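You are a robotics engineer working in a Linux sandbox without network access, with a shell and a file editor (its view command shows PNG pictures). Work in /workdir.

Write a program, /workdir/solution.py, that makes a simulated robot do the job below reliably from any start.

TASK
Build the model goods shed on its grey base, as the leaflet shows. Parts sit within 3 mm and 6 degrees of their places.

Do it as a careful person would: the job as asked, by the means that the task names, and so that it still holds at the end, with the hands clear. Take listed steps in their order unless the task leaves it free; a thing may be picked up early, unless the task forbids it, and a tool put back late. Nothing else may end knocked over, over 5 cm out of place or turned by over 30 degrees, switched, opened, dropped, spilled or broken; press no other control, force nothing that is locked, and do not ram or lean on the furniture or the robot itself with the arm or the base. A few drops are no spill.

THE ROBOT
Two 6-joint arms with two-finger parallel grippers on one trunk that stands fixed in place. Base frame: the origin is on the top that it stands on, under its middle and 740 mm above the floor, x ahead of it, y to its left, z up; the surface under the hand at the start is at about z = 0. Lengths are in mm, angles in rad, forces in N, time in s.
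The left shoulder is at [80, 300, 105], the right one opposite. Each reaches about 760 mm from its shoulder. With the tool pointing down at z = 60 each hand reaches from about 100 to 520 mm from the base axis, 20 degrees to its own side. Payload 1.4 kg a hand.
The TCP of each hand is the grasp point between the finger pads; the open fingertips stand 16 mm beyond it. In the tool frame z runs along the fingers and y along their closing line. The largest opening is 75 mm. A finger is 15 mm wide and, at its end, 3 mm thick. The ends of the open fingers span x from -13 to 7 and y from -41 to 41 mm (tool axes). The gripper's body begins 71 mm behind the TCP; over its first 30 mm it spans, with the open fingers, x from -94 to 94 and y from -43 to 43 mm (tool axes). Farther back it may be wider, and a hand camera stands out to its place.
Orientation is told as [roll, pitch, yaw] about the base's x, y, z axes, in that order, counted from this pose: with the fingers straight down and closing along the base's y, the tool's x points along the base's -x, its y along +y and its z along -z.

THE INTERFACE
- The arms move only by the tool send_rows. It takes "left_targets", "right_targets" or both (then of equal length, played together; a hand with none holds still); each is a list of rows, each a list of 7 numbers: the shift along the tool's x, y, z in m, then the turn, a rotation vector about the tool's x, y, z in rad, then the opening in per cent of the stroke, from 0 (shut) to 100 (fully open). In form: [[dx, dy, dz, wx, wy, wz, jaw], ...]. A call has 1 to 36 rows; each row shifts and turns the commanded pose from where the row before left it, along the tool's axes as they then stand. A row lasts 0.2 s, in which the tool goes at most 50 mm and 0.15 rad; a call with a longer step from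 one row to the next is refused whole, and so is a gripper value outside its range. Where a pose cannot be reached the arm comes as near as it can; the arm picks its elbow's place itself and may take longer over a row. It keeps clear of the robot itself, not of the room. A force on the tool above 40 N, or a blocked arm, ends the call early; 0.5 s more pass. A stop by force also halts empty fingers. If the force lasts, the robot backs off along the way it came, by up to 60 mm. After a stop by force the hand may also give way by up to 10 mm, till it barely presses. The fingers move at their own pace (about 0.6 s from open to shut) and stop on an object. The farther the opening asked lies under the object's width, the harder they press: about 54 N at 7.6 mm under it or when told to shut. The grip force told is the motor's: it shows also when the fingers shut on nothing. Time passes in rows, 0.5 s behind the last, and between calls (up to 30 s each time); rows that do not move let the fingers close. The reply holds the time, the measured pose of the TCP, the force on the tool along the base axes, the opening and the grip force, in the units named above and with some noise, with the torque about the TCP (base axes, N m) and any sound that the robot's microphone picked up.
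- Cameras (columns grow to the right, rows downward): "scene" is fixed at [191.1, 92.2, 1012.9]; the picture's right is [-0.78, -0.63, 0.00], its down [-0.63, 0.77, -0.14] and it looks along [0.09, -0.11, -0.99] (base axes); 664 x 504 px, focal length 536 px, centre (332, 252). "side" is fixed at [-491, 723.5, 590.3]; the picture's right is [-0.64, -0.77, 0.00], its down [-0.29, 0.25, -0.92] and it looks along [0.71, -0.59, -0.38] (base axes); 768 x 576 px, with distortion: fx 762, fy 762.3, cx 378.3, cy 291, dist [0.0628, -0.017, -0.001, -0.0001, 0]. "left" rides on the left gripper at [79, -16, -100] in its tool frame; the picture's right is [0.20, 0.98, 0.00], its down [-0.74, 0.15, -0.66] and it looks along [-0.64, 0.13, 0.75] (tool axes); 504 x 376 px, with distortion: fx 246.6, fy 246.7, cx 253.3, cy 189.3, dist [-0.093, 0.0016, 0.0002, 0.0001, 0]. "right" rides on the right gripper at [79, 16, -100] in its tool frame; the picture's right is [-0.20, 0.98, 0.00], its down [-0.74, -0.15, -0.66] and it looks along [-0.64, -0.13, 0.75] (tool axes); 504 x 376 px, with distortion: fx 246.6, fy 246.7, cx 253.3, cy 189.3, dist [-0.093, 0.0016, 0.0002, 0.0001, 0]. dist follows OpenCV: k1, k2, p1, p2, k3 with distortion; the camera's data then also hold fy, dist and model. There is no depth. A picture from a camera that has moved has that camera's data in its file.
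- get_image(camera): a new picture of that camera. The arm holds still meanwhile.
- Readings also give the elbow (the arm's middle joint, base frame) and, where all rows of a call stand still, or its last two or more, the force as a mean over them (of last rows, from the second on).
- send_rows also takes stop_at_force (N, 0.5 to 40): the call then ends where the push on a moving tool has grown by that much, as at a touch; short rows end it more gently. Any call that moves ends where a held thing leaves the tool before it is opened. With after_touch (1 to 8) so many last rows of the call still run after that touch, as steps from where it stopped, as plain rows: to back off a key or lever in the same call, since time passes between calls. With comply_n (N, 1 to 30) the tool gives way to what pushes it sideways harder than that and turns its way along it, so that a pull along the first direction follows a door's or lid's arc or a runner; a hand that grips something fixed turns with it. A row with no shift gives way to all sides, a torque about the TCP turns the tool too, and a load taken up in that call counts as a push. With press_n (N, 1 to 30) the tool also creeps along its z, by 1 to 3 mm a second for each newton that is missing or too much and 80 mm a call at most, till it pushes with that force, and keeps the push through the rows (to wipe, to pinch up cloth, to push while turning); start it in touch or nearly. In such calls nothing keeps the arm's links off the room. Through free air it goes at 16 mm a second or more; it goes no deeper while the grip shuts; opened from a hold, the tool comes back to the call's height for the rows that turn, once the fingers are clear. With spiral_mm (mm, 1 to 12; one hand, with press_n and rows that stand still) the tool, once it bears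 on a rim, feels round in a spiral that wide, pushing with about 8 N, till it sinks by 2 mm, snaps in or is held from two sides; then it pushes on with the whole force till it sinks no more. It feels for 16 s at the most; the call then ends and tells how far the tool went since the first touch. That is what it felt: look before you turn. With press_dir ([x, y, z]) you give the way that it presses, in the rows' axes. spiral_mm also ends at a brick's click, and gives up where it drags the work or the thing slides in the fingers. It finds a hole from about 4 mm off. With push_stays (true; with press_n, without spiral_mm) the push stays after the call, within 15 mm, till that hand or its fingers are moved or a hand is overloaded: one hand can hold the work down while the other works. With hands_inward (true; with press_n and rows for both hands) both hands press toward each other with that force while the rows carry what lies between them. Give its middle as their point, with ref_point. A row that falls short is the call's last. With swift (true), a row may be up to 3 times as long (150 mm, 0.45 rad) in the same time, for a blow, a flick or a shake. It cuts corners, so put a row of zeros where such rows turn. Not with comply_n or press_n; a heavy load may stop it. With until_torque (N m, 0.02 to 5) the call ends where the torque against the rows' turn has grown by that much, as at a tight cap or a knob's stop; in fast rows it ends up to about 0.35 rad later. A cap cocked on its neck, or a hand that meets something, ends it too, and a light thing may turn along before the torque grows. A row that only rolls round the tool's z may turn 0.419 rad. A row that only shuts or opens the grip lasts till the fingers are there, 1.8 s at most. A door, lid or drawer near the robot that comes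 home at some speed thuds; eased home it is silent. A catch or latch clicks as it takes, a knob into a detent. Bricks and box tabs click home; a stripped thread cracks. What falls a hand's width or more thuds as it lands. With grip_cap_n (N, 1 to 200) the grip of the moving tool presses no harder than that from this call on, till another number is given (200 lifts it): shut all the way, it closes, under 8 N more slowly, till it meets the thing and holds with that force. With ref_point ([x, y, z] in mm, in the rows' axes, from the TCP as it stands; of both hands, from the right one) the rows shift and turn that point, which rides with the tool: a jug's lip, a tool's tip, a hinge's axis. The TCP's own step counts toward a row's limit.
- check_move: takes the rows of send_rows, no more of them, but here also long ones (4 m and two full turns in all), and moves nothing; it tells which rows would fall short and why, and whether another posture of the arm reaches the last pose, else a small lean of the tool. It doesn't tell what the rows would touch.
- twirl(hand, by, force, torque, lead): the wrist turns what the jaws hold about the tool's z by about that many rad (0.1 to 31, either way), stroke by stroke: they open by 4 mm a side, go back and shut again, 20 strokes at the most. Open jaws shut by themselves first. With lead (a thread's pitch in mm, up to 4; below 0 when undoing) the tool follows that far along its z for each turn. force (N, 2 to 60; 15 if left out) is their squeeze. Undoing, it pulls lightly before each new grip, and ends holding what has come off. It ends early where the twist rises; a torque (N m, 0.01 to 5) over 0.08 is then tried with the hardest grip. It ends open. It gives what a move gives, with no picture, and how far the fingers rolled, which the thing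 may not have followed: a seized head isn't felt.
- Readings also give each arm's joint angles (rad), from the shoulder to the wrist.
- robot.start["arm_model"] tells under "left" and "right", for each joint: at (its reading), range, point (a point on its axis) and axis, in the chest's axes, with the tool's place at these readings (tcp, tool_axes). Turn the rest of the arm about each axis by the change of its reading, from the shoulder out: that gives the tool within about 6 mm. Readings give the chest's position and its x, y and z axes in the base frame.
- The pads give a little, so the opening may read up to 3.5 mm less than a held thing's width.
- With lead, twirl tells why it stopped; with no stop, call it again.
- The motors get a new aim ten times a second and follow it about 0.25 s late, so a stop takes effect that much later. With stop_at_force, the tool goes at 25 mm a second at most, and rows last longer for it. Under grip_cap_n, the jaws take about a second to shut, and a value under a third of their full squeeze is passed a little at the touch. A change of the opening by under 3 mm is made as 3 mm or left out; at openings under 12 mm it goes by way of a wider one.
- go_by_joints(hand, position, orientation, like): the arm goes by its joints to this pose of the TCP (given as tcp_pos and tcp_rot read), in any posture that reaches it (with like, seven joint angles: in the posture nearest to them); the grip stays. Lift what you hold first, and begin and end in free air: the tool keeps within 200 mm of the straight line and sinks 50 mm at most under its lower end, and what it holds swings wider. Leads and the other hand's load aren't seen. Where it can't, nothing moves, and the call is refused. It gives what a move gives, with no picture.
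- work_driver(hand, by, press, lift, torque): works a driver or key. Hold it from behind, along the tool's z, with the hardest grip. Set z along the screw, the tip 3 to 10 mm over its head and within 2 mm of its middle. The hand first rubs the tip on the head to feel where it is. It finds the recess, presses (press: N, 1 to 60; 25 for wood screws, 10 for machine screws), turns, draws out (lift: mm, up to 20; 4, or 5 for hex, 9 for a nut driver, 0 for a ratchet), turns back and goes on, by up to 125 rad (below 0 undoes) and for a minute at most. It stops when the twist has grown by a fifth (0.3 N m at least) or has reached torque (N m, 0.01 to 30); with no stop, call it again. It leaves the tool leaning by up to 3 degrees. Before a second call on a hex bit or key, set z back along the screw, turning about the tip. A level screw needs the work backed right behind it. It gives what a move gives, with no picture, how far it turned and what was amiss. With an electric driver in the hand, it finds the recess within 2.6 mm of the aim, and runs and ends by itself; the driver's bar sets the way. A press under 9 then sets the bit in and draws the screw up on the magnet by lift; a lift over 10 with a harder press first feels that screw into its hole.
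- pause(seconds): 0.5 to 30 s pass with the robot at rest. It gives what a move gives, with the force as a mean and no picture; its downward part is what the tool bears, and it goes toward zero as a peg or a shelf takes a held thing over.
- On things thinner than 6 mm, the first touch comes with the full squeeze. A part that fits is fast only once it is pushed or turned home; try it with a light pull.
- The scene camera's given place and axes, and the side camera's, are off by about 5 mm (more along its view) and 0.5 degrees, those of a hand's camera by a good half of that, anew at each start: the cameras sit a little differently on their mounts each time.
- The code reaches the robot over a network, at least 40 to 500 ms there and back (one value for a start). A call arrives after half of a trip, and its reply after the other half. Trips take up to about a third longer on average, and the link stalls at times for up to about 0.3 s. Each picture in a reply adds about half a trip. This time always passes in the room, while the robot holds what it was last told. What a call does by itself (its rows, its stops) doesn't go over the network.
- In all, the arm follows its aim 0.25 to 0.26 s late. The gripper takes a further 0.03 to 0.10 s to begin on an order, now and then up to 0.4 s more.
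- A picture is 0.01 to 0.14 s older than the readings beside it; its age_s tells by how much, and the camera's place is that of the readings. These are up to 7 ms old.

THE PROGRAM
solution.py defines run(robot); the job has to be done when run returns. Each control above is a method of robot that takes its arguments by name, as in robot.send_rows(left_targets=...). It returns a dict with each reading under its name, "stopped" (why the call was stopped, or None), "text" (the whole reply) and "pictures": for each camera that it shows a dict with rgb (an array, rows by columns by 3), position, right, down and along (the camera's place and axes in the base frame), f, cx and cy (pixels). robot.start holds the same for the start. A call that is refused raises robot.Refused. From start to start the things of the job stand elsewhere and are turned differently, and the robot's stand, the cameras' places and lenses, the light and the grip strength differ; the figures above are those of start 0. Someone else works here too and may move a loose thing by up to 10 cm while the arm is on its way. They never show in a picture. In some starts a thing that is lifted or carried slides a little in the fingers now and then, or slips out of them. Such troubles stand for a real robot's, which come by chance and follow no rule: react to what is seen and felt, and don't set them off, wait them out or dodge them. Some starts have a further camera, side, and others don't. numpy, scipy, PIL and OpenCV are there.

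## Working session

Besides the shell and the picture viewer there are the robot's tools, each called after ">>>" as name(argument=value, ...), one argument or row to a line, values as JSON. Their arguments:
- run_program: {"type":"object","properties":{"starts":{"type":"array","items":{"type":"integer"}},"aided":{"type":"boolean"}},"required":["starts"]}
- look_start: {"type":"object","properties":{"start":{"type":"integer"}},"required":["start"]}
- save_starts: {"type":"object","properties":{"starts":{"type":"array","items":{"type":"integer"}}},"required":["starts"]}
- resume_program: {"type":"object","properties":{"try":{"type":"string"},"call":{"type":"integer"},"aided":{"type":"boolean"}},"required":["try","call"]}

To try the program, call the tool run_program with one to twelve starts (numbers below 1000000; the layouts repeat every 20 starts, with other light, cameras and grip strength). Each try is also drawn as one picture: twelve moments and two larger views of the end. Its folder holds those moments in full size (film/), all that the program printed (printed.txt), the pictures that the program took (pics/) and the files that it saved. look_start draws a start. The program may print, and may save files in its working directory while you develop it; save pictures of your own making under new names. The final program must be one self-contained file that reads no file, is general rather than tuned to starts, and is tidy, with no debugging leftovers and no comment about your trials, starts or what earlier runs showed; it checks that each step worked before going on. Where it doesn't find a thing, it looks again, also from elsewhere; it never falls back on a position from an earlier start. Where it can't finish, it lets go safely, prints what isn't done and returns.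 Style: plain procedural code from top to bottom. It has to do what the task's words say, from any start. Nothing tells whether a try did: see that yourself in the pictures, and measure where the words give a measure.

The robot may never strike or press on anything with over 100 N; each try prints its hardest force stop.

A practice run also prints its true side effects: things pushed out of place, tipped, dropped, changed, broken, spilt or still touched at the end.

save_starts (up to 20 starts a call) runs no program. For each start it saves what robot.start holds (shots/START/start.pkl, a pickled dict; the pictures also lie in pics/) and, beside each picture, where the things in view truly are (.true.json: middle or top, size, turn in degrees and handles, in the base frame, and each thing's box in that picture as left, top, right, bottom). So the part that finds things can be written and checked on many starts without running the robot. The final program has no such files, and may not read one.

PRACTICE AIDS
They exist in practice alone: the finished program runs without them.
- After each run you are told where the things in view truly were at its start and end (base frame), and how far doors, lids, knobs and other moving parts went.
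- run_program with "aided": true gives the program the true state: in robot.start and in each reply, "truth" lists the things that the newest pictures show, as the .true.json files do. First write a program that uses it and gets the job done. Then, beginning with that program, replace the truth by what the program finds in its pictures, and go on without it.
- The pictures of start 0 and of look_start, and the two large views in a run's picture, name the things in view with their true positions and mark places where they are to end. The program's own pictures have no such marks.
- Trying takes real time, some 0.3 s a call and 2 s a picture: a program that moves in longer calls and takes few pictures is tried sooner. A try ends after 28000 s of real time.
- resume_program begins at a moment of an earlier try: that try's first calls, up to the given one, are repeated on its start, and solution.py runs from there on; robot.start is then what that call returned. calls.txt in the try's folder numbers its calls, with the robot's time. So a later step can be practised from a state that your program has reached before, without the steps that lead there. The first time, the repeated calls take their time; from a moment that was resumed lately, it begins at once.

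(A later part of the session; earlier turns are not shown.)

```bash
cd /workdir/dev; cat src/d_map.py src/e_vision.py
```

```text
# ---------------------------------------------------------------- the map

# Every thing, arm and camera is a frame with a pose in its parent. COV tells how sure all these
# poses are: each frame has six rows in it, and so has each set of an arm's joint errors.
FRAMES = {}
COV = np.zeros((330, 330))


def put(name, T, cov, parent=None, form=None):
    """Enters a frame anew, forgetting what was known of its pose."""
    frame = FRAMES.setdefault(name, {"rows": slice(6 * len(FRAMES), 6 * len(FRAMES) + 6), "form": form})
    rows = frame["rows"]
    frame.update(T=T, parent=parent, gain=np.eye(len(COV))[rows], errors=np.zeros(6), absent=False, sure=False)
    COV[rows, :] = COV[:, rows] = 0
    COV[rows, rows] = cov


def loosen(name, cov):
    rows = FRAMES[name]["rows"]
    COV[rows, rows] += cov


def lineage(name):
    return [name] + lineage(FRAMES[name]["parent"]) if name else []


def where(name, seen_from=None):
    frame = FRAMES[name]
    T = where(frame["parent"]) @ frame["T"] if frame["parent"] else frame["T"]
    return inverse(where(seen_from)) @ T if seen_from else T


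def things():
    return [name for name, frame in FRAMES.items() if frame["form"] and not any(FRAMES[other]["absent"] for other in lineage(name))]


def family(name):
    """A thing and all that stands on it."""
    return [other for other in things() if name in lineage(other)]


def scenery():
    """The things that do not ride on a hand."""
    return [name for name in things() if not set(lineage(name)) & set(HANDS)]


def rates(name, seen_from=None):
    """How the pose of a frame, as seen from another, changes with each row of the map."""
    total = np.zeros((6, len(COV)))
    for other in set(lineage(name)) ^ set(lineage(seen_from)):
        X = where(name, other)
        back = X[:3, :3].T
        carried = np.block([[back, back @ np.cross(np.eye(3), X[:3, 3]).T], [np.zeros((3, 3)), back]])
        total += (1 if other in lineage(name) else -1) * carried @ FRAMES[other]["gain"]
    return total


def doubt(name, seen_from=None):
    """The deviations of the pose of a frame, as seen from another."""
    A = rates(name, seen_from)
    return np.sqrt(np.diag(A @ COV @ A.T))


def hang(name, parent):
    """From now on the frame moves with this parent."""
    A, rows = rates(name, parent), FRAMES[name]["rows"]
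    COV[rows, :] = A @ COV
    COV[:, rows] = COV @ A.T
    FRAMES[name].update(T=where(name, parent), parent=parent)


def correct(step):
    """Nudges all frames and joint errors by their rows of this step."""
    for frame in FRAMES.values():
        frame["T"] = frame["T"] @ nudge(step[frame["rows"]])
        frame["errors"] = frame["errors"] + step[frame["rows"]]
    for hand in HANDS:
        place_arm(hand)


def learn(A, misses, cov):
    """Takes in that the quantities with the rates A are larger by these misses than mapped."""
    gain = COV @ A.T @ np.linalg.inv(A @ COV @ A.T + cov)
    COV[:] -= gain @ A @ COV
    COV[:] = (COV + COV.T) / 2
    correct(gain @ misses)


def settle(name, T, deviations, seen_from=None):
    """Takes in that a frame has this pose, within these deviations in its own axes."""
    learn(rates(name, seen_from), offset(where(name, seen_from), T), spread(*deviations))


def remember():
    return COV.copy(), {name: dict(frame) for name, frame in FRAMES.items()}


def recall(memory):
    COV[:] = memory[0]
    for name, frame in memory[1].items():
        FRAMES[name].update(frame)


# ---------------------------------------------------------------- pictures and rays

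POINT_DOUBT, LINE_DOUBT = 0.55, 0.2  # pixels
TONE_AXES = np.array([[0.58, 0.58, 0.58], [2.13, -2.13, 0], [1.23, 1.23, -2.46]], np.float32).T
GAMMA = 1.7  # on this scale of brightness a blurred edge is steepest where it truly lies
MODEL_DOUBT = spread(0.08, 0.08, 0.08, 0.05, 0.05, 0.05)


def camera_pose(picture):
    left, _, right = np.linalg.svd(np.c_[picture["right"], picture["down"], picture["along"]])
    return pose(left @ right, picture["position"])


def make_view(name, picture):
    rgb = picture["rgb"].astype(np.float32)
    return {"camera": name, "rgb": rgb, "size": np.array(rgb.shape[1::-1]), "slopes": {},
            "focal": np.array([picture["f"], picture.get("fy", picture["f"])]),
            "centre": np.array([picture["cx"], picture["cy"]]),
            "dist": np.array(picture.get("dist", np.zeros(5)), float)}


def distort(view, xy):
    k1, k2, p1, p2, k3 = view["dist"]
    x, y = xy[..., 0], xy[..., 1]
    r2 = np.minimum(x * x + y * y, 3.0)
    gain = 1 + r2 * (k1 + r2 * (k2 + r2 * k3))
    return np.stack([x * gain + 2 * p1 * x * y + p2 * (r2 + 2 * x * x),
                     y * gain + 2 * p2 * x * y + p1 * (r2 + 2 * y * y)], -1)


def project(view, points):
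    """The pixels of points that are given in the camera's axes."""
    return distort(view, points[..., :2] / np.maximum(points[..., 2:], 1.0)) * view["focal"] + view["centre"]


def rays(view, pixels):
    """The directions, in the camera's axes and with z = 1, of these pixels."""
    wanted = (pixels - view["centre"]) / view["focal"]
    xy = wanted.copy()
    for _ in range(12):
        xy += wanted - distort(view, xy)
    return np.concatenate([xy, np.ones_like(xy[..., :1])], -1)


def cast(C, directions, names):
    """What rays from the camera pose C meet first: depth, index into names, usual colour, and colours in light and in shade."""
    count = len(directions)
    falling = directions @ C[2, :3]
    depth = np.where(falling < -1e-3, (-0.3 - C[2, 3]) / np.minimum(falling, -1e-3), 1e4)
    owner, paint, upward = np.full(count, -1), np.zeros(count, int), np.ones(count)
    for index, name in enumerate(names):
        form, T = FRAMES[name]["form"], where(name)
        local = inverse(T) @ C
        origin, ways = local[:3, 3], directions @ local[:3, :3].T + 1e-9
        a, b = (form["low"] - 0.1 - origin) / ways, (form["high"] + 0.1 - origin) / ways
        enter, leave = np.minimum(a, b).max(1), np.maximum(a, b).min(1)
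        near = np.flatnonzero((enter < leave) & (leave > 0) & (enter < depth))
        if not len(near):
            continue
        normals = form["planes"][..., :3]
        rate = (ways[near] @ normals.reshape(-1, 3).T).reshape(len(near), *normals.shape[:2]) + 1e-12
        reach = -(normals @ origin + form["planes"][..., 3]) / rate
        entering = np.where(rate < 0, reach, -1e9)
        enter = entering.max(2)
        enter[(enter > np.where(rate > 0, reach, 1e9).min(2)) | (enter < 0)] = 1e9
        first, each = enter.argmin(1), np.arange(len(near))
        hit = enter[each, first] < depth[near]
        face, chosen = entering[each, first].argmax(1)[hit], near[hit]
        depth[chosen], owner[chosen] = enter[each, first][hit], index
        paint[chosen] = form["paints"][first[hit]]
        upward[chosen] = normals[first[hit], face] @ T[2, :3]
    lit = np.clip(upward * 2, 0, 2).round()[:, None] / 2
    return depth, owner, PAINT_COLOURS[paint, 0] * lit + PAINT_COLOURS[paint, 1] * (1 - lit), PAINT_COLOURS[paint]


def tone(rgb):
    """Colours as brightness and two hues, on a scale where a step is the same in light and shade."""
    return np.log(rgb + 25.0) @ TONE_AXES


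def expected_edges(view, names, spacing=3.0):
    """The edge points of these things that the camera should see, with the colours on either side."""
    C, everything = where(view["camera"]), things()
    found = []
    for index, name in enumerate(names):
        strewn, T = FRAMES[name]["form"]["strewn"], inverse(C) @ where(name)
        seen = apply(T, strewn[:, :3])
        pixels = project(view, seen)
        along = project(view, seen + 0.5 * strewn[:, 3:6] @ T[:3, :3].T) - pixels
        keep = (seen[:, 2] > 15) & (pixels > 3).all(1) & (pixels < view["size"] - 4).all(1)
        keep &= length(along) * seen[:, 2] > 0.08 * view["focal"][0]
        found.append(np.c_[np.full(len(seen), index), strewn[:, :3], seen, pixels, unit(along)[:, ::-1] * (1, -1), strewn[:, 6]][keep])
    found = np.concatenate(found)
    cells = np.c_[found[:, 0], found[:, 7:9] // spacing, found[:, 6] // 4, np.abs(found[:, 9]) // 0.25]
    found = found[np.unique(cells.astype(int) @ [10 ** 11, 10 ** 8, 10 ** 5, 10, 1], return_index=True)[1]]
    found = found[cast(C, found[:, 4:7] / found[:, 6:7], everything)[0] > found[:, 6] - 0.4]
    pixels, across = found[:, 7:9], found[:, 9:11]
    steps = np.array([-2.2, -0.15, 0.15, 2.2])[:, None, None]
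    _, owner, colour, extremes = cast(C, rays(view, (pixels + steps * across).reshape(-1, 2)), everything)
    owner, colour, extremes = owner.reshape(4, -1), colour.reshape(4, -1, 3), extremes.reshape(4, -1, 2, 3)
    jumps = length(np.diff(colour, axis=0))
    own = np.array([everything.index(name) for name in names])[found[:, 0].astype(int)]
    shaded = np.where((owner == own)[..., None], extremes[:, :, 1], colour)
    changes = np.stack([tone(each[2]) - tone(each[1]) for each in (colour, extremes[:, :, 0], shaded)], 1)
    changes = np.where(length(changes)[..., None] > 0.25, changes, changes[:, :1])
    keep = (length(changes[:, 0]) > 0.6) & (jumps[1] > 2.5 * np.maximum(jumps[0], jumps[2])) & (owner[1:3] == own).any(0)
    _, line, crowd = np.unique(found[keep, 0] * 1e4 + found[keep, 11], return_inverse=True, return_counts=True)
    return {"names": names, "index": found[keep, 0].astype(int), "points": found[keep, 1:4],
            "doubt": np.sqrt(POINT_DOUBT ** 2 + crowd[line] * LINE_DOUBT ** 2),
            "across": across[keep], "changes": changes[keep].astype(np.float32)}


def edge_pixels(view, edges):
    """The pixels of the edge points, and how they move with small nudges of their things."""
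    names, each = edges["names"], np.arange(len(edges["index"]))
    T = np.array([where(name, view["camera"]) for name in names])[edges["index"]]
    seen = apply(T, edges["points"][:, None])[:, 0]
    pixels = project(view, seen)
    shifts = np.stack([(project(view, seen + 0.01 * T[:, :3, k]) - pixels) / 0.01 for k in range(3)], -1)
    moves = np.zeros((len(each), len(names), 2, 6))
    moves[each, edges["index"]] = np.concatenate([shifts, np.cross(edges["points"][:, None], shifts)], -1)
    return pixels, moves.transpose(0, 2, 1, 3).reshape(len(each), 2, 6 * len(names))


def freedom(view, names):
    """How far these things may be off in the picture, as a root of their covariance, and the
    step of the map that goes with each of its columns."""
    A = np.concatenate([rates(name, view["camera"]) for name in names])
    root = np.linalg.cholesky(A @ COV @ A.T + np.kron(np.eye(len(names)), MODEL_DOUBT))
    return A, root, COV @ np.linalg.solve(root, A).T


def sample(image, pixels):
    pixels = pixels.astype(np.float32)
    return cv2.remap(image, pixels[..., 0], pixels[..., 1], cv2.INTER_LINEAR, borderMode=cv2.BORDER_REPLICATE)


def slopes(view, blur):
    """The change of tone along x and y over about four blur widths."""
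    if blur not in view["slopes"]:
        soft = cv2.GaussianBlur(tone(view["rgb"]), (0, 0), blur)
        view["slopes"][blur] = [cv2.Sobel(soft, cv2.CV_32F, dx, 1 - dx, scale=np.hypot(blur, 1.2) * 2.5 / 8) for dx in (1, 0)]
    return view["slopes"][blur]


def likeness(change, wanted):
    """From 0 to 1: how well changes of tone match the wanted ones in direction and size."""
    size = length(wanted)
    along = (change * wanted).sum(-1) / size
    aside = np.maximum((change * change).sum(-1) - along * along, 0)
    return np.clip(along / np.maximum(0.6 * size, 0.36), 0, 1) / (1 + aside / (0.2 + 0.12 * along * along))


def search(view, names):
    """The step of the map, within its doubt, that brings these things roughly onto the picture."""
    edges = expected_edges(view, names, 5.0)
    if len(edges["index"]) < 8:
        return np.zeros(len(COV))
    weights = 1 / np.sqrt(np.bincount(edges["index"])[edges["index"]] + 30.0)
    some = RANDOM.choice(len(weights), min(len(weights), 220), replace=False, p=weights / weights.sum())
    edges = {key: value if key == "names" else value[some] for key, value in edges.items()}
    pixels, moves = edge_pixels(view, edges)
    _, root, steps = freedom(view, names)
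    moves = moves.reshape(-1, len(root)) @ root
    _, sizes, axes = np.linalg.svd(moves / np.sqrt(len(pixels)), full_matrices=False)
    axes, sizes = axes[sizes > 0.25], sizes[sizes > 0.25]
    if not (sizes > 0.8).any():
        return np.zeros(len(COV))
    moves, wanted = moves @ axes.T, edges["changes"][:, 0]
    across = edges["across"].astype(np.float32)
    tries = RANDOM.normal(size=(1200, len(sizes))) * np.where(np.arange(len(sizes)) < 3, 1.3, 0.6)
    tries[0] = 0
    for blur in (4.0, 4.0, 2.5, 2.5, 1.5, 1.5, 1.0):
        if blur > 1.5 and blur > 0.8 * sizes[0]:
            continue
        spots = pixels + (tries @ moves.T).reshape(len(tries), -1, 2)
        dx, dy = slopes(view, blur)
        change = sample(dx, spots) * across[:, :1] + sample(dy, spots) * across[:, 1:]
        score = likeness(change, wanted).mean(1) - 0.004 * (tries ** 2).sum(1)
        best = tries[np.argsort(-score)[:12]]
        tries = np.repeat(best, 30, axis=0)
        tries += RANDOM.normal(size=tries.shape) * np.minimum(0.55 * blur / sizes, 0.6)
        tries[::30] = best
    return steps @ axes.T @ best[0]


def measure(view, edges, pixels, reach):
    """For each edge point, how far across it the picture's own edge lies, and how alike that is."""
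    across, steps = edges["across"], np.arange(-reach - 2, reach + 2.1, 0.5)
    spots = pixels[:, None] + steps[:, None] * across[:, None]
    along = across[:, None, ::-1] * (1, -1)
    line = sum(sample(view["rgb"], spots + k * along) for k in (-1.3, 0, 1.3)) / 3
    tones, line = tone(line), (line / 255) ** GAMMA
    alike = likeness((tones[:, 8:] - tones[:, :-8])[:, None], edges["changes"][:, :, None]).max(1)
    rise, way = line[:, 4:] + line[:, 3:-1] - line[:, 1:-3] - line[:, :-4], unit(line[:, 8:] - line[:, :-8])
    before, middle, after = [(rise[:, k:k + way.shape[1]] * way).sum(2) for k in (1, 2, 3)]
    worth = alike * ((middle >= before) & (middle > after))
    worth *= np.clip(middle / ((middle * alike).max(1, keepdims=True) + 1e-4), 0, 1) ** 0.5
    steps, each = steps[4:-4], np.arange(len(pixels))
    k = (worth * np.exp(-0.5 * (steps / (0.6 * reach)) ** 2)).argmax(1)
    between = 0.5 * (before - after)[each, k] / np.minimum((before - 2 * middle + after)[each, k], -1e-3)
    return steps[k] + 0.5 * np.clip(between, -1, 1), worth[each, k]


def agreement(view, name):
    """From 0 to 1: how closely the edges of a thing lie on the picture's, with short edges weighing as much as long ones."""
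    edges = expected_edges(view, [name])
    if len(edges["index"]) < 12:
        return 0.0
    misses, worth = measure(view, edges, edge_pixels(view, edges)[0], 2.5)
    return np.average(np.minimum(2 * worth, 1) * np.exp(-0.5 * (misses / 0.8) ** 2), weights=edges["doubt"] ** -2)


def fit(view, names):
    """Corrects the map till the edges of these things lie on the picture's.

    Returns, for each thing, how many edge points should show and which share of them does.
    """
    before, done = remember(), search(view, names)
    correct(done)
    for reach, softness in ((5.0, 1.5), (3.5, 0.8), (2.5, 0.5)):
        edges = expected_edges(view, names)
        if not len(edges["index"]):
            recall(before)
            return {name: (0, 0.0) for name in names}
        pixels, moves = edge_pixels(view, edges)
        misses, worth = measure(view, edges, pixels, reach)
        A, root, steps = freedom(view, names)
        moves = np.einsum("nc,nck->nk", edges["across"], moves)
        wanted, moves = misses + moves @ (A @ done), moves @ root
        for width in softness * np.array([3, 2, 1.4, 1, 1]):
            weights = (worth / edges["doubt"] / (1 + (misses / width) ** 2)) ** 2
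            known = np.eye(len(root)) + (moves.T * weights) @ moves
            best = np.linalg.solve(known, moves.T @ (weights * wanted))
            misses = wanted - moves @ best
        correct(steps @ best - done)
        done = steps @ best
    COV[:] -= steps @ (np.eye(len(root)) - np.linalg.inv(known)) @ steps.T
    counts = np.bincount(edges["index"], minlength=len(names))
    shown = np.bincount(edges["index"], (np.abs(misses) < 1.0) & (worth > 0.3), len(names))
    return dict(zip(names, zip(counts, shown / np.maximum(counts, 1))))
```

```bash
cd /workdir/dev; cat src/f_arms.py src/g_plan.py
```

```text
# ---------------------------------------------------------------- the arms

HANDS = {"left": 1, "right": -1}
ARMS = {}
FOOT = (60.0, 300.0, 105.0)
SHOULDER, UPPER_ARM, FOREARM, FOREARM_BEND, WRIST = 20.0, 264.0, 252.24, 0.2402, 74.1
DOWN = np.diag([-1.0, 1.0, -1.0, 1.0])
WRIST_TO_TCP = at(44.0, 0.0, 166.2)
LOWEST = np.array([-2.58, -1.536, 0.45, -1.536, -1.536, -2.059])
HIGHEST = np.array([2.58, 2.059, 3.054, 1.536, 1.536, 2.059])
FRICTION = np.array([0.006, 0.019, 0.017, 0.014, 0.012, 0.011])  # how far each joint trails its aim
STROKE = 75.0
ERROR_KINDS = {"zero": [0.02, 0.04, 0.04, 0.05, 0.04, 0.03],
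               "sag": [1e-4, 0.008, 0.008, 0.012, 0.012, 1e-4],
               "play": [0.003, 1e-4, 1e-4, 0.001, 0.001, 0.001]}
UNMODELLED = spread(1.0, 1.0, 1.0, 0.25, 0.25, 0.25)
JITTER = spread(0.4, 0.4, 0.3, 0.08, 0.08, 0.08)


def links(q):
    """The poses of upper arm, forearm, wrist and TCP on the arm's foot, at these joint angles."""
    q = np.moveaxis(q, -1, 0)
    upper = turn("z", q[0]) @ at(x=SHOULDER) @ turn("y", q[1])
    fore = upper @ at(z=UPPER_ARM) @ turn("y", q[2] - FOREARM_BEND)
    wrist = fore @ at(z=FOREARM) @ turn("y", q[3] + FOREARM_BEND) @ at(z=WRIST) @ turn("y", -np.pi)
    return upper, fore, wrist, wrist @ turn("x", q[4]) @ turn("z", q[5]) @ DOWN @ WRIST_TO_TCP


def joints_for(T):
    """The joint angles for these poses of the TCP on the arm's foot; nan where out of reach."""
    W = T @ inverse(WRIST_TO_TCP) @ DOWN
    heading = np.arctan2(W[..., 1, 3], W[..., 0, 3])
    M = turn("z", -heading) @ W
    pitch = np.arctan2(M[..., 0, 2], M[..., 2, 2]) + np.pi
    out, up = M[..., 0, 3] - SHOULDER - WRIST * np.sin(pitch), M[..., 2, 3] - WRIST * np.cos(pitch)
    cosine = (out ** 2 + up ** 2 - UPPER_ARM ** 2 - FOREARM ** 2) / (2 * UPPER_ARM * FOREARM)
    bend = np.arccos(np.where(np.abs(cosine) < 1, cosine, np.nan))
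    shoulder = np.arctan2(out, up) - np.arctan2(FOREARM * np.sin(bend), UPPER_ARM + FOREARM * np.cos(bend))
    return np.stack([heading, shoulder, bend + FOREARM_BEND, pitch - shoulder - bend - FOREARM_BEND,
                     np.arcsin(np.clip(-M[..., 1, 2], -1, 1)), np.arctan2(M[..., 1, 0], M[..., 1, 1])], -1)


def jacobian(q):
    """The shift and turn of the TCP, in the tool's axes, for each joint's turn."""
    D = inverse(links(q)[3]) @ links(q + 1e-5 * np.eye(6))[3]
    return np.c_[D[:, :3, 3], D[:, 2, 1], D[:, 0, 2], D[:, 1, 0]].T / 1e-5


def foot_of(hand):
    return at(FOOT[0], FOOT[1] * HANDS[hand], FOOT[2])


def joints_at(hand, T):
    """The true joint angles that bring the TCP to these poses of the map."""
    return joints_for(inverse(where(hand + " foot")) @ T @ inverse(FRAMES[hand]["T"]))


def error_sizes(q, side):
    """How strongly each kind of joint error acts: always, by the hand's lever, by the last move."""
    heights = apply(links(q + 1e-4 * np.eye(7, 6))[3], [(-30, 0, -110)])[:, 0, 2]
    return {"zero": np.ones(6), "sag": (heights[6] - heights[:6]) / 1e-4 / 300, "play": side}


def joint_errors(hand, q, side):
    """How far the joints truly are from their readings."""
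    return sum(FRAMES[f"{hand} {kind}"]["errors"] * size for kind, size in error_sizes(q, side).items())


def place_arm(hand):
    """Sets the arm's frame by its readings and by what is known of their errors."""
    arm = ARMS[hand]
    arm["q"] = arm["read"] + joint_errors(hand, arm["read"], arm["side"])
    sizes, J = error_sizes(arm["read"], arm["side"]), jacobian(arm["q"])
    FRAMES[hand + " arm"].update(T=links(arm["q"])[3],
                                 gain=sum(J * size @ FRAMES[f"{hand} {kind}"]["gain"] for kind, size in sizes.items()))


def room_in_joints(hand, q):
    """How far the joints stay inside their ranges, truly and by their readings."""
    read = q - FRAMES[hand + " zero"]["errors"]
    room = np.minimum(np.minimum(q, read - FRICTION) - LOWEST, HIGHEST - np.maximum(q, read + FRICTION))
    return np.nan_to_num(room.min(-1), nan=-1.0)


def take_joints(hand, read):
    """Takes in new joint readings; what the error model misses fades as the posture changes."""
    arm, rows = ARMS[hand], FRAMES[hand]["rows"]
    way = length(read - arm["read"])
    if way > 0.003:
        kept = np.exp(-way / 0.8)
        FRAMES[hand]["T"] = nudge(kept * offset(np.eye(4), FRAMES[hand]["T"]))
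        COV[rows, :] *= kept
        COV[:, rows] *= kept
        loosen(hand, (1 - kept ** 2) * UNMODELLED + JITTER)
    arm["read"] = read
    place_arm(hand)


def read_pose(reply, hand):
    turned = Rotation.from_euler("xyz", reply[hand + "_tcp_rot"]).as_matrix()
    return pose(turned, reply[hand + "_tcp_pos"]) @ DOWN


def take_readings(reply):
    for hand, arm in ARMS.items():
        take_joints(hand, joints_for(inverse(foot_of(hand)) @ read_pose(reply, hand)))
        arm["opening"] = reply[hand + "_opening"]
        if arm["held"] and arm["opening"] < 0.7 * arm["width"] - 1.5:
            say("NOTE dropped", arm["held"], where(arm["held"])[:3, 3], reply["stopped"])
            hang(arm["held"], None)
            FRAMES[arm["held"]].update(absent=True, sure=False)
            arm["held"] = None
        for side in (-1, 1):
            put(f"{hand} finger {side}", at(y=side * arm["opening"] / 2), spread(0, 0.3, 0, 0, 0, 0), hand, FINGERS[side])


def enter_arms(start):
    for hand in HANDS:
        T = read_pose(start, hand)
        ARMS[hand] = {"read": joints_for(inverse(foot_of(hand)) @ T), "side": np.zeros(6), "bias": np.zeros(6), "band": FRICTION,
                      "jaw": STROKE, "held": None}
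        for kind, sizes in ERROR_KINDS.items():
            put(f"{hand} {kind}", np.eye(4), np.diag(np.square(sizes)))
        put(hand + " foot", foot_of(hand), spread(20, 20, 20, 0.4, 0.4, 0))
        put(hand + " arm", np.eye(4), np.zeros((6, 6)), hand + " foot")
        put(hand, np.eye(4), UNMODELLED, hand + " arm")
        put(hand + " grip", np.eye(4), np.zeros((6, 6)), hand)
        put(hand + " camera", inverse(T) @ camera_pose(start["pictures"][hand]), spread(2.2, 2.2, 2.8, 0.3, 0.3, 0.3), hand)
    take_readings(start)
    for hand in HANDS:
        settle(hand, where(hand), (6, 6, 6, 30, 30, 30))


# ---------------------------------------------------------------- moving

def set_aim(robot, hand):
    """Makes the pose that the arm reads its commanded pose, from which the next rows count."""
    arm = ARMS[hand]
    arm["aim"] = np.clip(arm["read"], LOWEST + 0.01, HIGHEST - 0.01)
    T = foot_of(hand) @ links(arm["aim"])[3] @ DOWN
    try:
        take_readings(robot.go_by_joints(hand=hand, position=T[:3, 3].tolist(),
                                         orientation=Rotation.from_matrix(T[:3, :3]).as_euler("xyz").tolist()))
    except robot.Refused:
        pass


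def send_aims(robot, hand, aims, rest, **options):
    """Plays these joint aims as rows. False if the robot ended that early."""
    arm, rows = ARMS[hand], []
    jaw = float(np.clip(arm["jaw"] / STROKE, 0, 1) * 100)
    for aim in aims:
        T = links(np.linspace(arm["aim"], aim, 9))[3]
        count = int(max(max(length(step[:3]) / 42, length(step[3:]) / 0.13) for step in map(offset, T, T[1:])) * 8) + 1
        T = links(np.linspace(arm["aim"], aim, count + 1))[3]
        rows += [[*(step * (0.001, 0.001, 0.001, 1, 1, 1)).tolist(), jaw] for step in map(offset, T, T[1:])]
        arm["aim"] = aim
    rows += [[0.0] * 6 + [jaw]] * rest
    for first in range(0, len(rows), 36):
        reply = robot.send_rows(**{hand + "_targets": rows[first:first + 36]}, **options)
        take_readings(reply)
        if reply["stopped"] or "out of reach" in reply["text"]:
            set_aim(robot, hand)
            return False
    return True


def aims_along(hand, path):
    """The aims that lead the true joints along a path: each leads its joint by the friction."""
    arm = ARMS[hand]
    here, aim, aims = arm["q"], arm["aim"], []
    for q in path:
        moves = np.abs(q - here) > 0.0015
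        side = np.where(moves, np.sign(q - here), arm["side"])
        lead = side * arm["band"] + arm["bias"] - joint_errors(hand, q - arm["q"] + arm["read"], side)
        if (side != arm["side"]).any():
            aims.append(np.where(moves, here + lead - 0.15 * side * arm["band"], aim))
        here, aim, arm["side"] = np.where(moves, q, here), np.where(moves, q + lead, aim), side
        aims.append(aim)
    return np.clip(aims, LOWEST + 0.003, HIGHEST - 0.003)


def follow(robot, hand, path, rest=3, free=True):
    """Leads the arm along a path of true joint angles; in free air, learns how far it trails."""
    arm = ARMS[hand]
    before = arm["read"]
    done = len(path) > 0 and not np.isnan(path).any() and send_aims(robot, hand, aims_along(hand, path), rest)
    if done and free and rest > 1:
        trailed = arm["aim"] - arm["read"] - arm["side"] * arm["band"] - arm["bias"]
        trailed = np.clip(trailed, -0.008, 0.008) * ((np.abs(arm["read"] - before) > 0.003) | (trailed * arm["side"] > 0))
        arm["bias"] = arm["bias"] + 0.2 * trailed
        arm["band"] = np.clip(arm["band"] + 0.12 * trailed * arm["side"], 0.4 * FRICTION, 2 * FRICTION)
    return done


def line(hand, A, B, step=12.0):
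    """The joint angles along a straight line of the TCP, without its first pose."""
    way = offset(A, B)
    count = int(max(length(way[:3]) / step, length(way[3:]) / 0.08)) + 1
    return joints_at(hand, np.array([A @ nudge(way * k / count) for k in range(1, count + 1)]))


def go_straight(robot, hand, T, step=12.0, **options):
    return follow(robot, hand, line(hand, where(hand), T, step), **options)


def set_jaws(robot, hand, opening, **options):
    ARMS[hand]["jaw"] = opening
    return send_aims(robot, hand, [], 2, **options)


# ---------------------------------------------------------------- keeping clear

def finger_balls():
    """Balls (x, y, z, radius) that fill the finger on the +y side, with its pad at y = 0."""
    heights, backs, thicknesses = np.array(FINGER_SECTIONS[::-1])[:, [0, 2, 4]].T
    balls = []
    for z in (13.5, 8, 1, -7, -16, -27, -40, -55, -72):
        radius = max(np.interp(z, heights, thicknesses) / 2, 2.0)
        front, back = 7.5 - radius, np.interp(z, heights, backs) + 0.7 * radius
        count = int((front - back) / max(8.0, 1.6 * radius)) + 2
        balls += [(x, radius, z, radius) for x in np.linspace(back, front, count)]
    return np.array(balls)


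FINGER_BALLS = finger_balls()
BODY_BALLS = np.array([(x, y, -80, 22) for x in (-72, -44, -14) for y in (-25, 0, 25)]
                      + [(x, -6 - x / 8, -122 + x / 8, 8) for x in range(0, 70, 13)]
                      + [(-44, 0, -125, 32), (-44, 0, -166, 34), (85, -17, -109, 19)])
LINK_BALLS = [np.array(balls, float) for balls in (
    [(0, 0, z, 42) for z in (90, 150, 210, 264)],
    [(-30, 0, z, 40) for z in (40, 100, 160, 220)],
    [(0, 0, WRIST, 42), (0, 0, 35, 36), (62, 0, 18, 40)])]
FIXTURES = {}


def hand_balls(hand, openings):
    fingers = np.concatenate([FINGER_BALLS + (0, opening / 2, 0, 0) for opening in openings])
    return np.concatenate([fingers, fingers * (1, -1, 1, 1), BODY_BALLS * (1, HANDS[hand], 1, 1)])


def moved_hull(planes, T):
    normals = planes[:, :3] @ T[:3, :3].T
    return np.c_[normals, planes[:, 3] - normals @ T[:3, 3]]


def hulls_of(names):
    return [moved_hull(planes, where(name)) for name in names for planes in FRAMES[name]["form"]["hulls"]]


def obstacles(hand, skip=()):
    """The planes of the convex hulls that this arm must keep clear of, apart from these things. The table comes first."""
    fixed = [hull for name, hulls in FIXTURES.items() if name != hand for hull in hulls]
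    return fixed + hulls_of([name for name in scenery() if name not in ("mat", *skip)])


def gaps(centres, radii, hulls):
    """For each set of balls, the least gap to these hulls."""
    points = centres.reshape(-1, 3).T.astype(np.float32)
    least = np.full(points.shape[1], 1e3, np.float32)
    for planes in hulls:
        planes = planes.astype(np.float32)
        least = np.minimum(least, (planes[:, :3] @ points + planes[:, 3:]).max(0))
    return (least.reshape(centres.shape[:-1]) - radii).min(-1, initial=1e3)


def arm_balls(hand, q, balls):
    """The centres, at each of these joint angles, and the radii of these balls on the tool and of those on the links."""
    *arm, tool = [where(hand + " foot") @ T for T in links(q)]
    centres = [apply(T, some[:, :3]) for T, some in zip([tool @ FRAMES[hand]["T"], *arm], [balls, *LINK_BALLS])]
    return np.concatenate(centres, -2), np.concatenate([balls, *LINK_BALLS])[:, 3]


def clearance(hand, q, openings, hulls, load=None):
    """The least gap, at each of these joint angles, between the room and the arm with its load,
    which is given as points in the tool's axes."""
    balls = hand_balls(hand, openings)
    if load is not None:
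        balls = np.concatenate([np.c_[load, np.zeros(len(load))], balls])
    centres, radii = arm_balls(hand, q, balls)
    body = slice(len(balls) - len(BODY_BALLS), len(balls))
    upper_arm = centres[..., None, len(balls):len(balls) + 4, :]
    own = (length(centres[..., body, None, :] - upper_arm).min(-1) - radii[body]).min(-1) - 50
    beyond_shoulder = np.arange(len(radii)) != len(balls)
    return np.minimum(own, gaps(centres[..., beyond_shoulder, :], radii[beyond_shoulder], hulls))


def load_of(hand):
    name = ARMS[hand]["held"]
    return apply(where(name, hand), FRAMES[name]["form"]["outline"]) if name else None


def route(hand, goal):
    """Joint angles to pass on the way to the goal, high enough to clear the room; None if none do."""
    start, hulls, load = ARMS[hand]["q"], obstacles(hand), load_of(hand)
    openings = [max(ARMS[hand]["opening"], ARMS[hand]["jaw"])]
    ends = clearance(hand, np.array([start, goal]), openings, hulls, load)
    raised = [(a, b) for a in (0, 0.12, 0.25, 0.45) for b in (0, 0.12, 0.25, 0.45)]
    vias = np.array([start, goal]) - np.array(raised)[..., None] * (0, 1, 0, 0, 0, 0)
    best = None
    for _ in range(6):
        corners = np.concatenate([np.tile(start, (len(vias), 1, 1)), vias, np.tile(goal, (len(vias), 1, 1))], 1)
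        q = np.concatenate([np.linspace(corners[:, k], corners[:, k + 1], count, axis=1) for k, count in enumerate((8, 30, 8))], 1)
        way = np.cumsum(length(np.diff(q, axis=1, prepend=q[:, :1]) * (1, 1, 1, 0.6, 0.6, 0.3)), 1) * 330
        wanted = np.minimum(ends[0] + 0.25 * way, ends[1] + 0.25 * (way[:, -1:] - way)) - 2
        lack = (np.minimum(wanted, 25.0) - clearance(hand, q, openings, hulls, load)).max(1)
        cost = way[:, -1] + 60 * np.maximum(lack, 0) + 1e4 * (room_in_joints(hand, vias).min(1) < -0.03)
        k = cost.argmin()
        if best is None or cost[k] < best[0]:
            best = cost[k], lack[k], vias[k]
        if best[1] <= 1:
            break
        vias = best[2] + RANDOM.normal(size=(24, 2, 6)) * (0.12, 0.15, 0.2, 0.2, 0.1, 0.2) * RANDOM.uniform(0.2, 1.5, (24, 1, 1))
    return [*best[2], goal] if best[1] < 8 else None


def pass_through(robot, hand, goal):
    """Brings the arm to these joint angles, clear of the room; a move that ends early is planned anew."""
    for _ in range(3):
        path = None if np.isnan(goal).any() else route(hand, goal)
        if path is not None and follow(robot, hand, np.repeat(path, (2, 2, 1), axis=0)):
            return True
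    return False


def park(robot, hand, heading=2.3):
    """Raises the arm and swings it out by this angle to its side, where it is out of the way."""
    parked = np.array([heading * HANDS[hand], -0.1, 1.4, 1.3, 0.0, 0.0])
    return np.abs(ARMS[hand]["q"] - parked).max() < 0.2 or pass_through(robot, hand, parked)


def travel(robot, hand, goal):
    return all(park(robot, other) for other in HANDS if other != hand) and pass_through(robot, hand, goal)


def enter_fixtures(scene_camera):
    """The table, the arms' columns and the trunk with the pole that leans toward the fixed camera."""
    FIXTURES["table"] = [np.array([[0, 0, 1.0, -0.5]])]
    FIXTURES["trunk"] = [drum(52, (0, 110), "lead", sides=10)["planes"],
                         solid([(x + k * scene_camera[0], y + k * scene_camera[1], k * scene_camera[2])
                                for x in (-45, 45) for y in (-45, 45) for k in (0, 0.6)], "lead")["planes"]]
    FIXTURES["columns"] = [moved_hull(part["planes"], at(FOOT[0], FOOT[1] * side)) for side in HANDS.values()
                           for part in (drum(55, (0, 140), "lead", sides=10), block(70, 204, (0, 8), "lead"))]
    for hand in HANDS:
        FIXTURES[hand] = [moved_hull(drum(75, (0, 430), "lead", sides=10)["planes"], at(*foot_of(hand)[:2, 3]))]
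```

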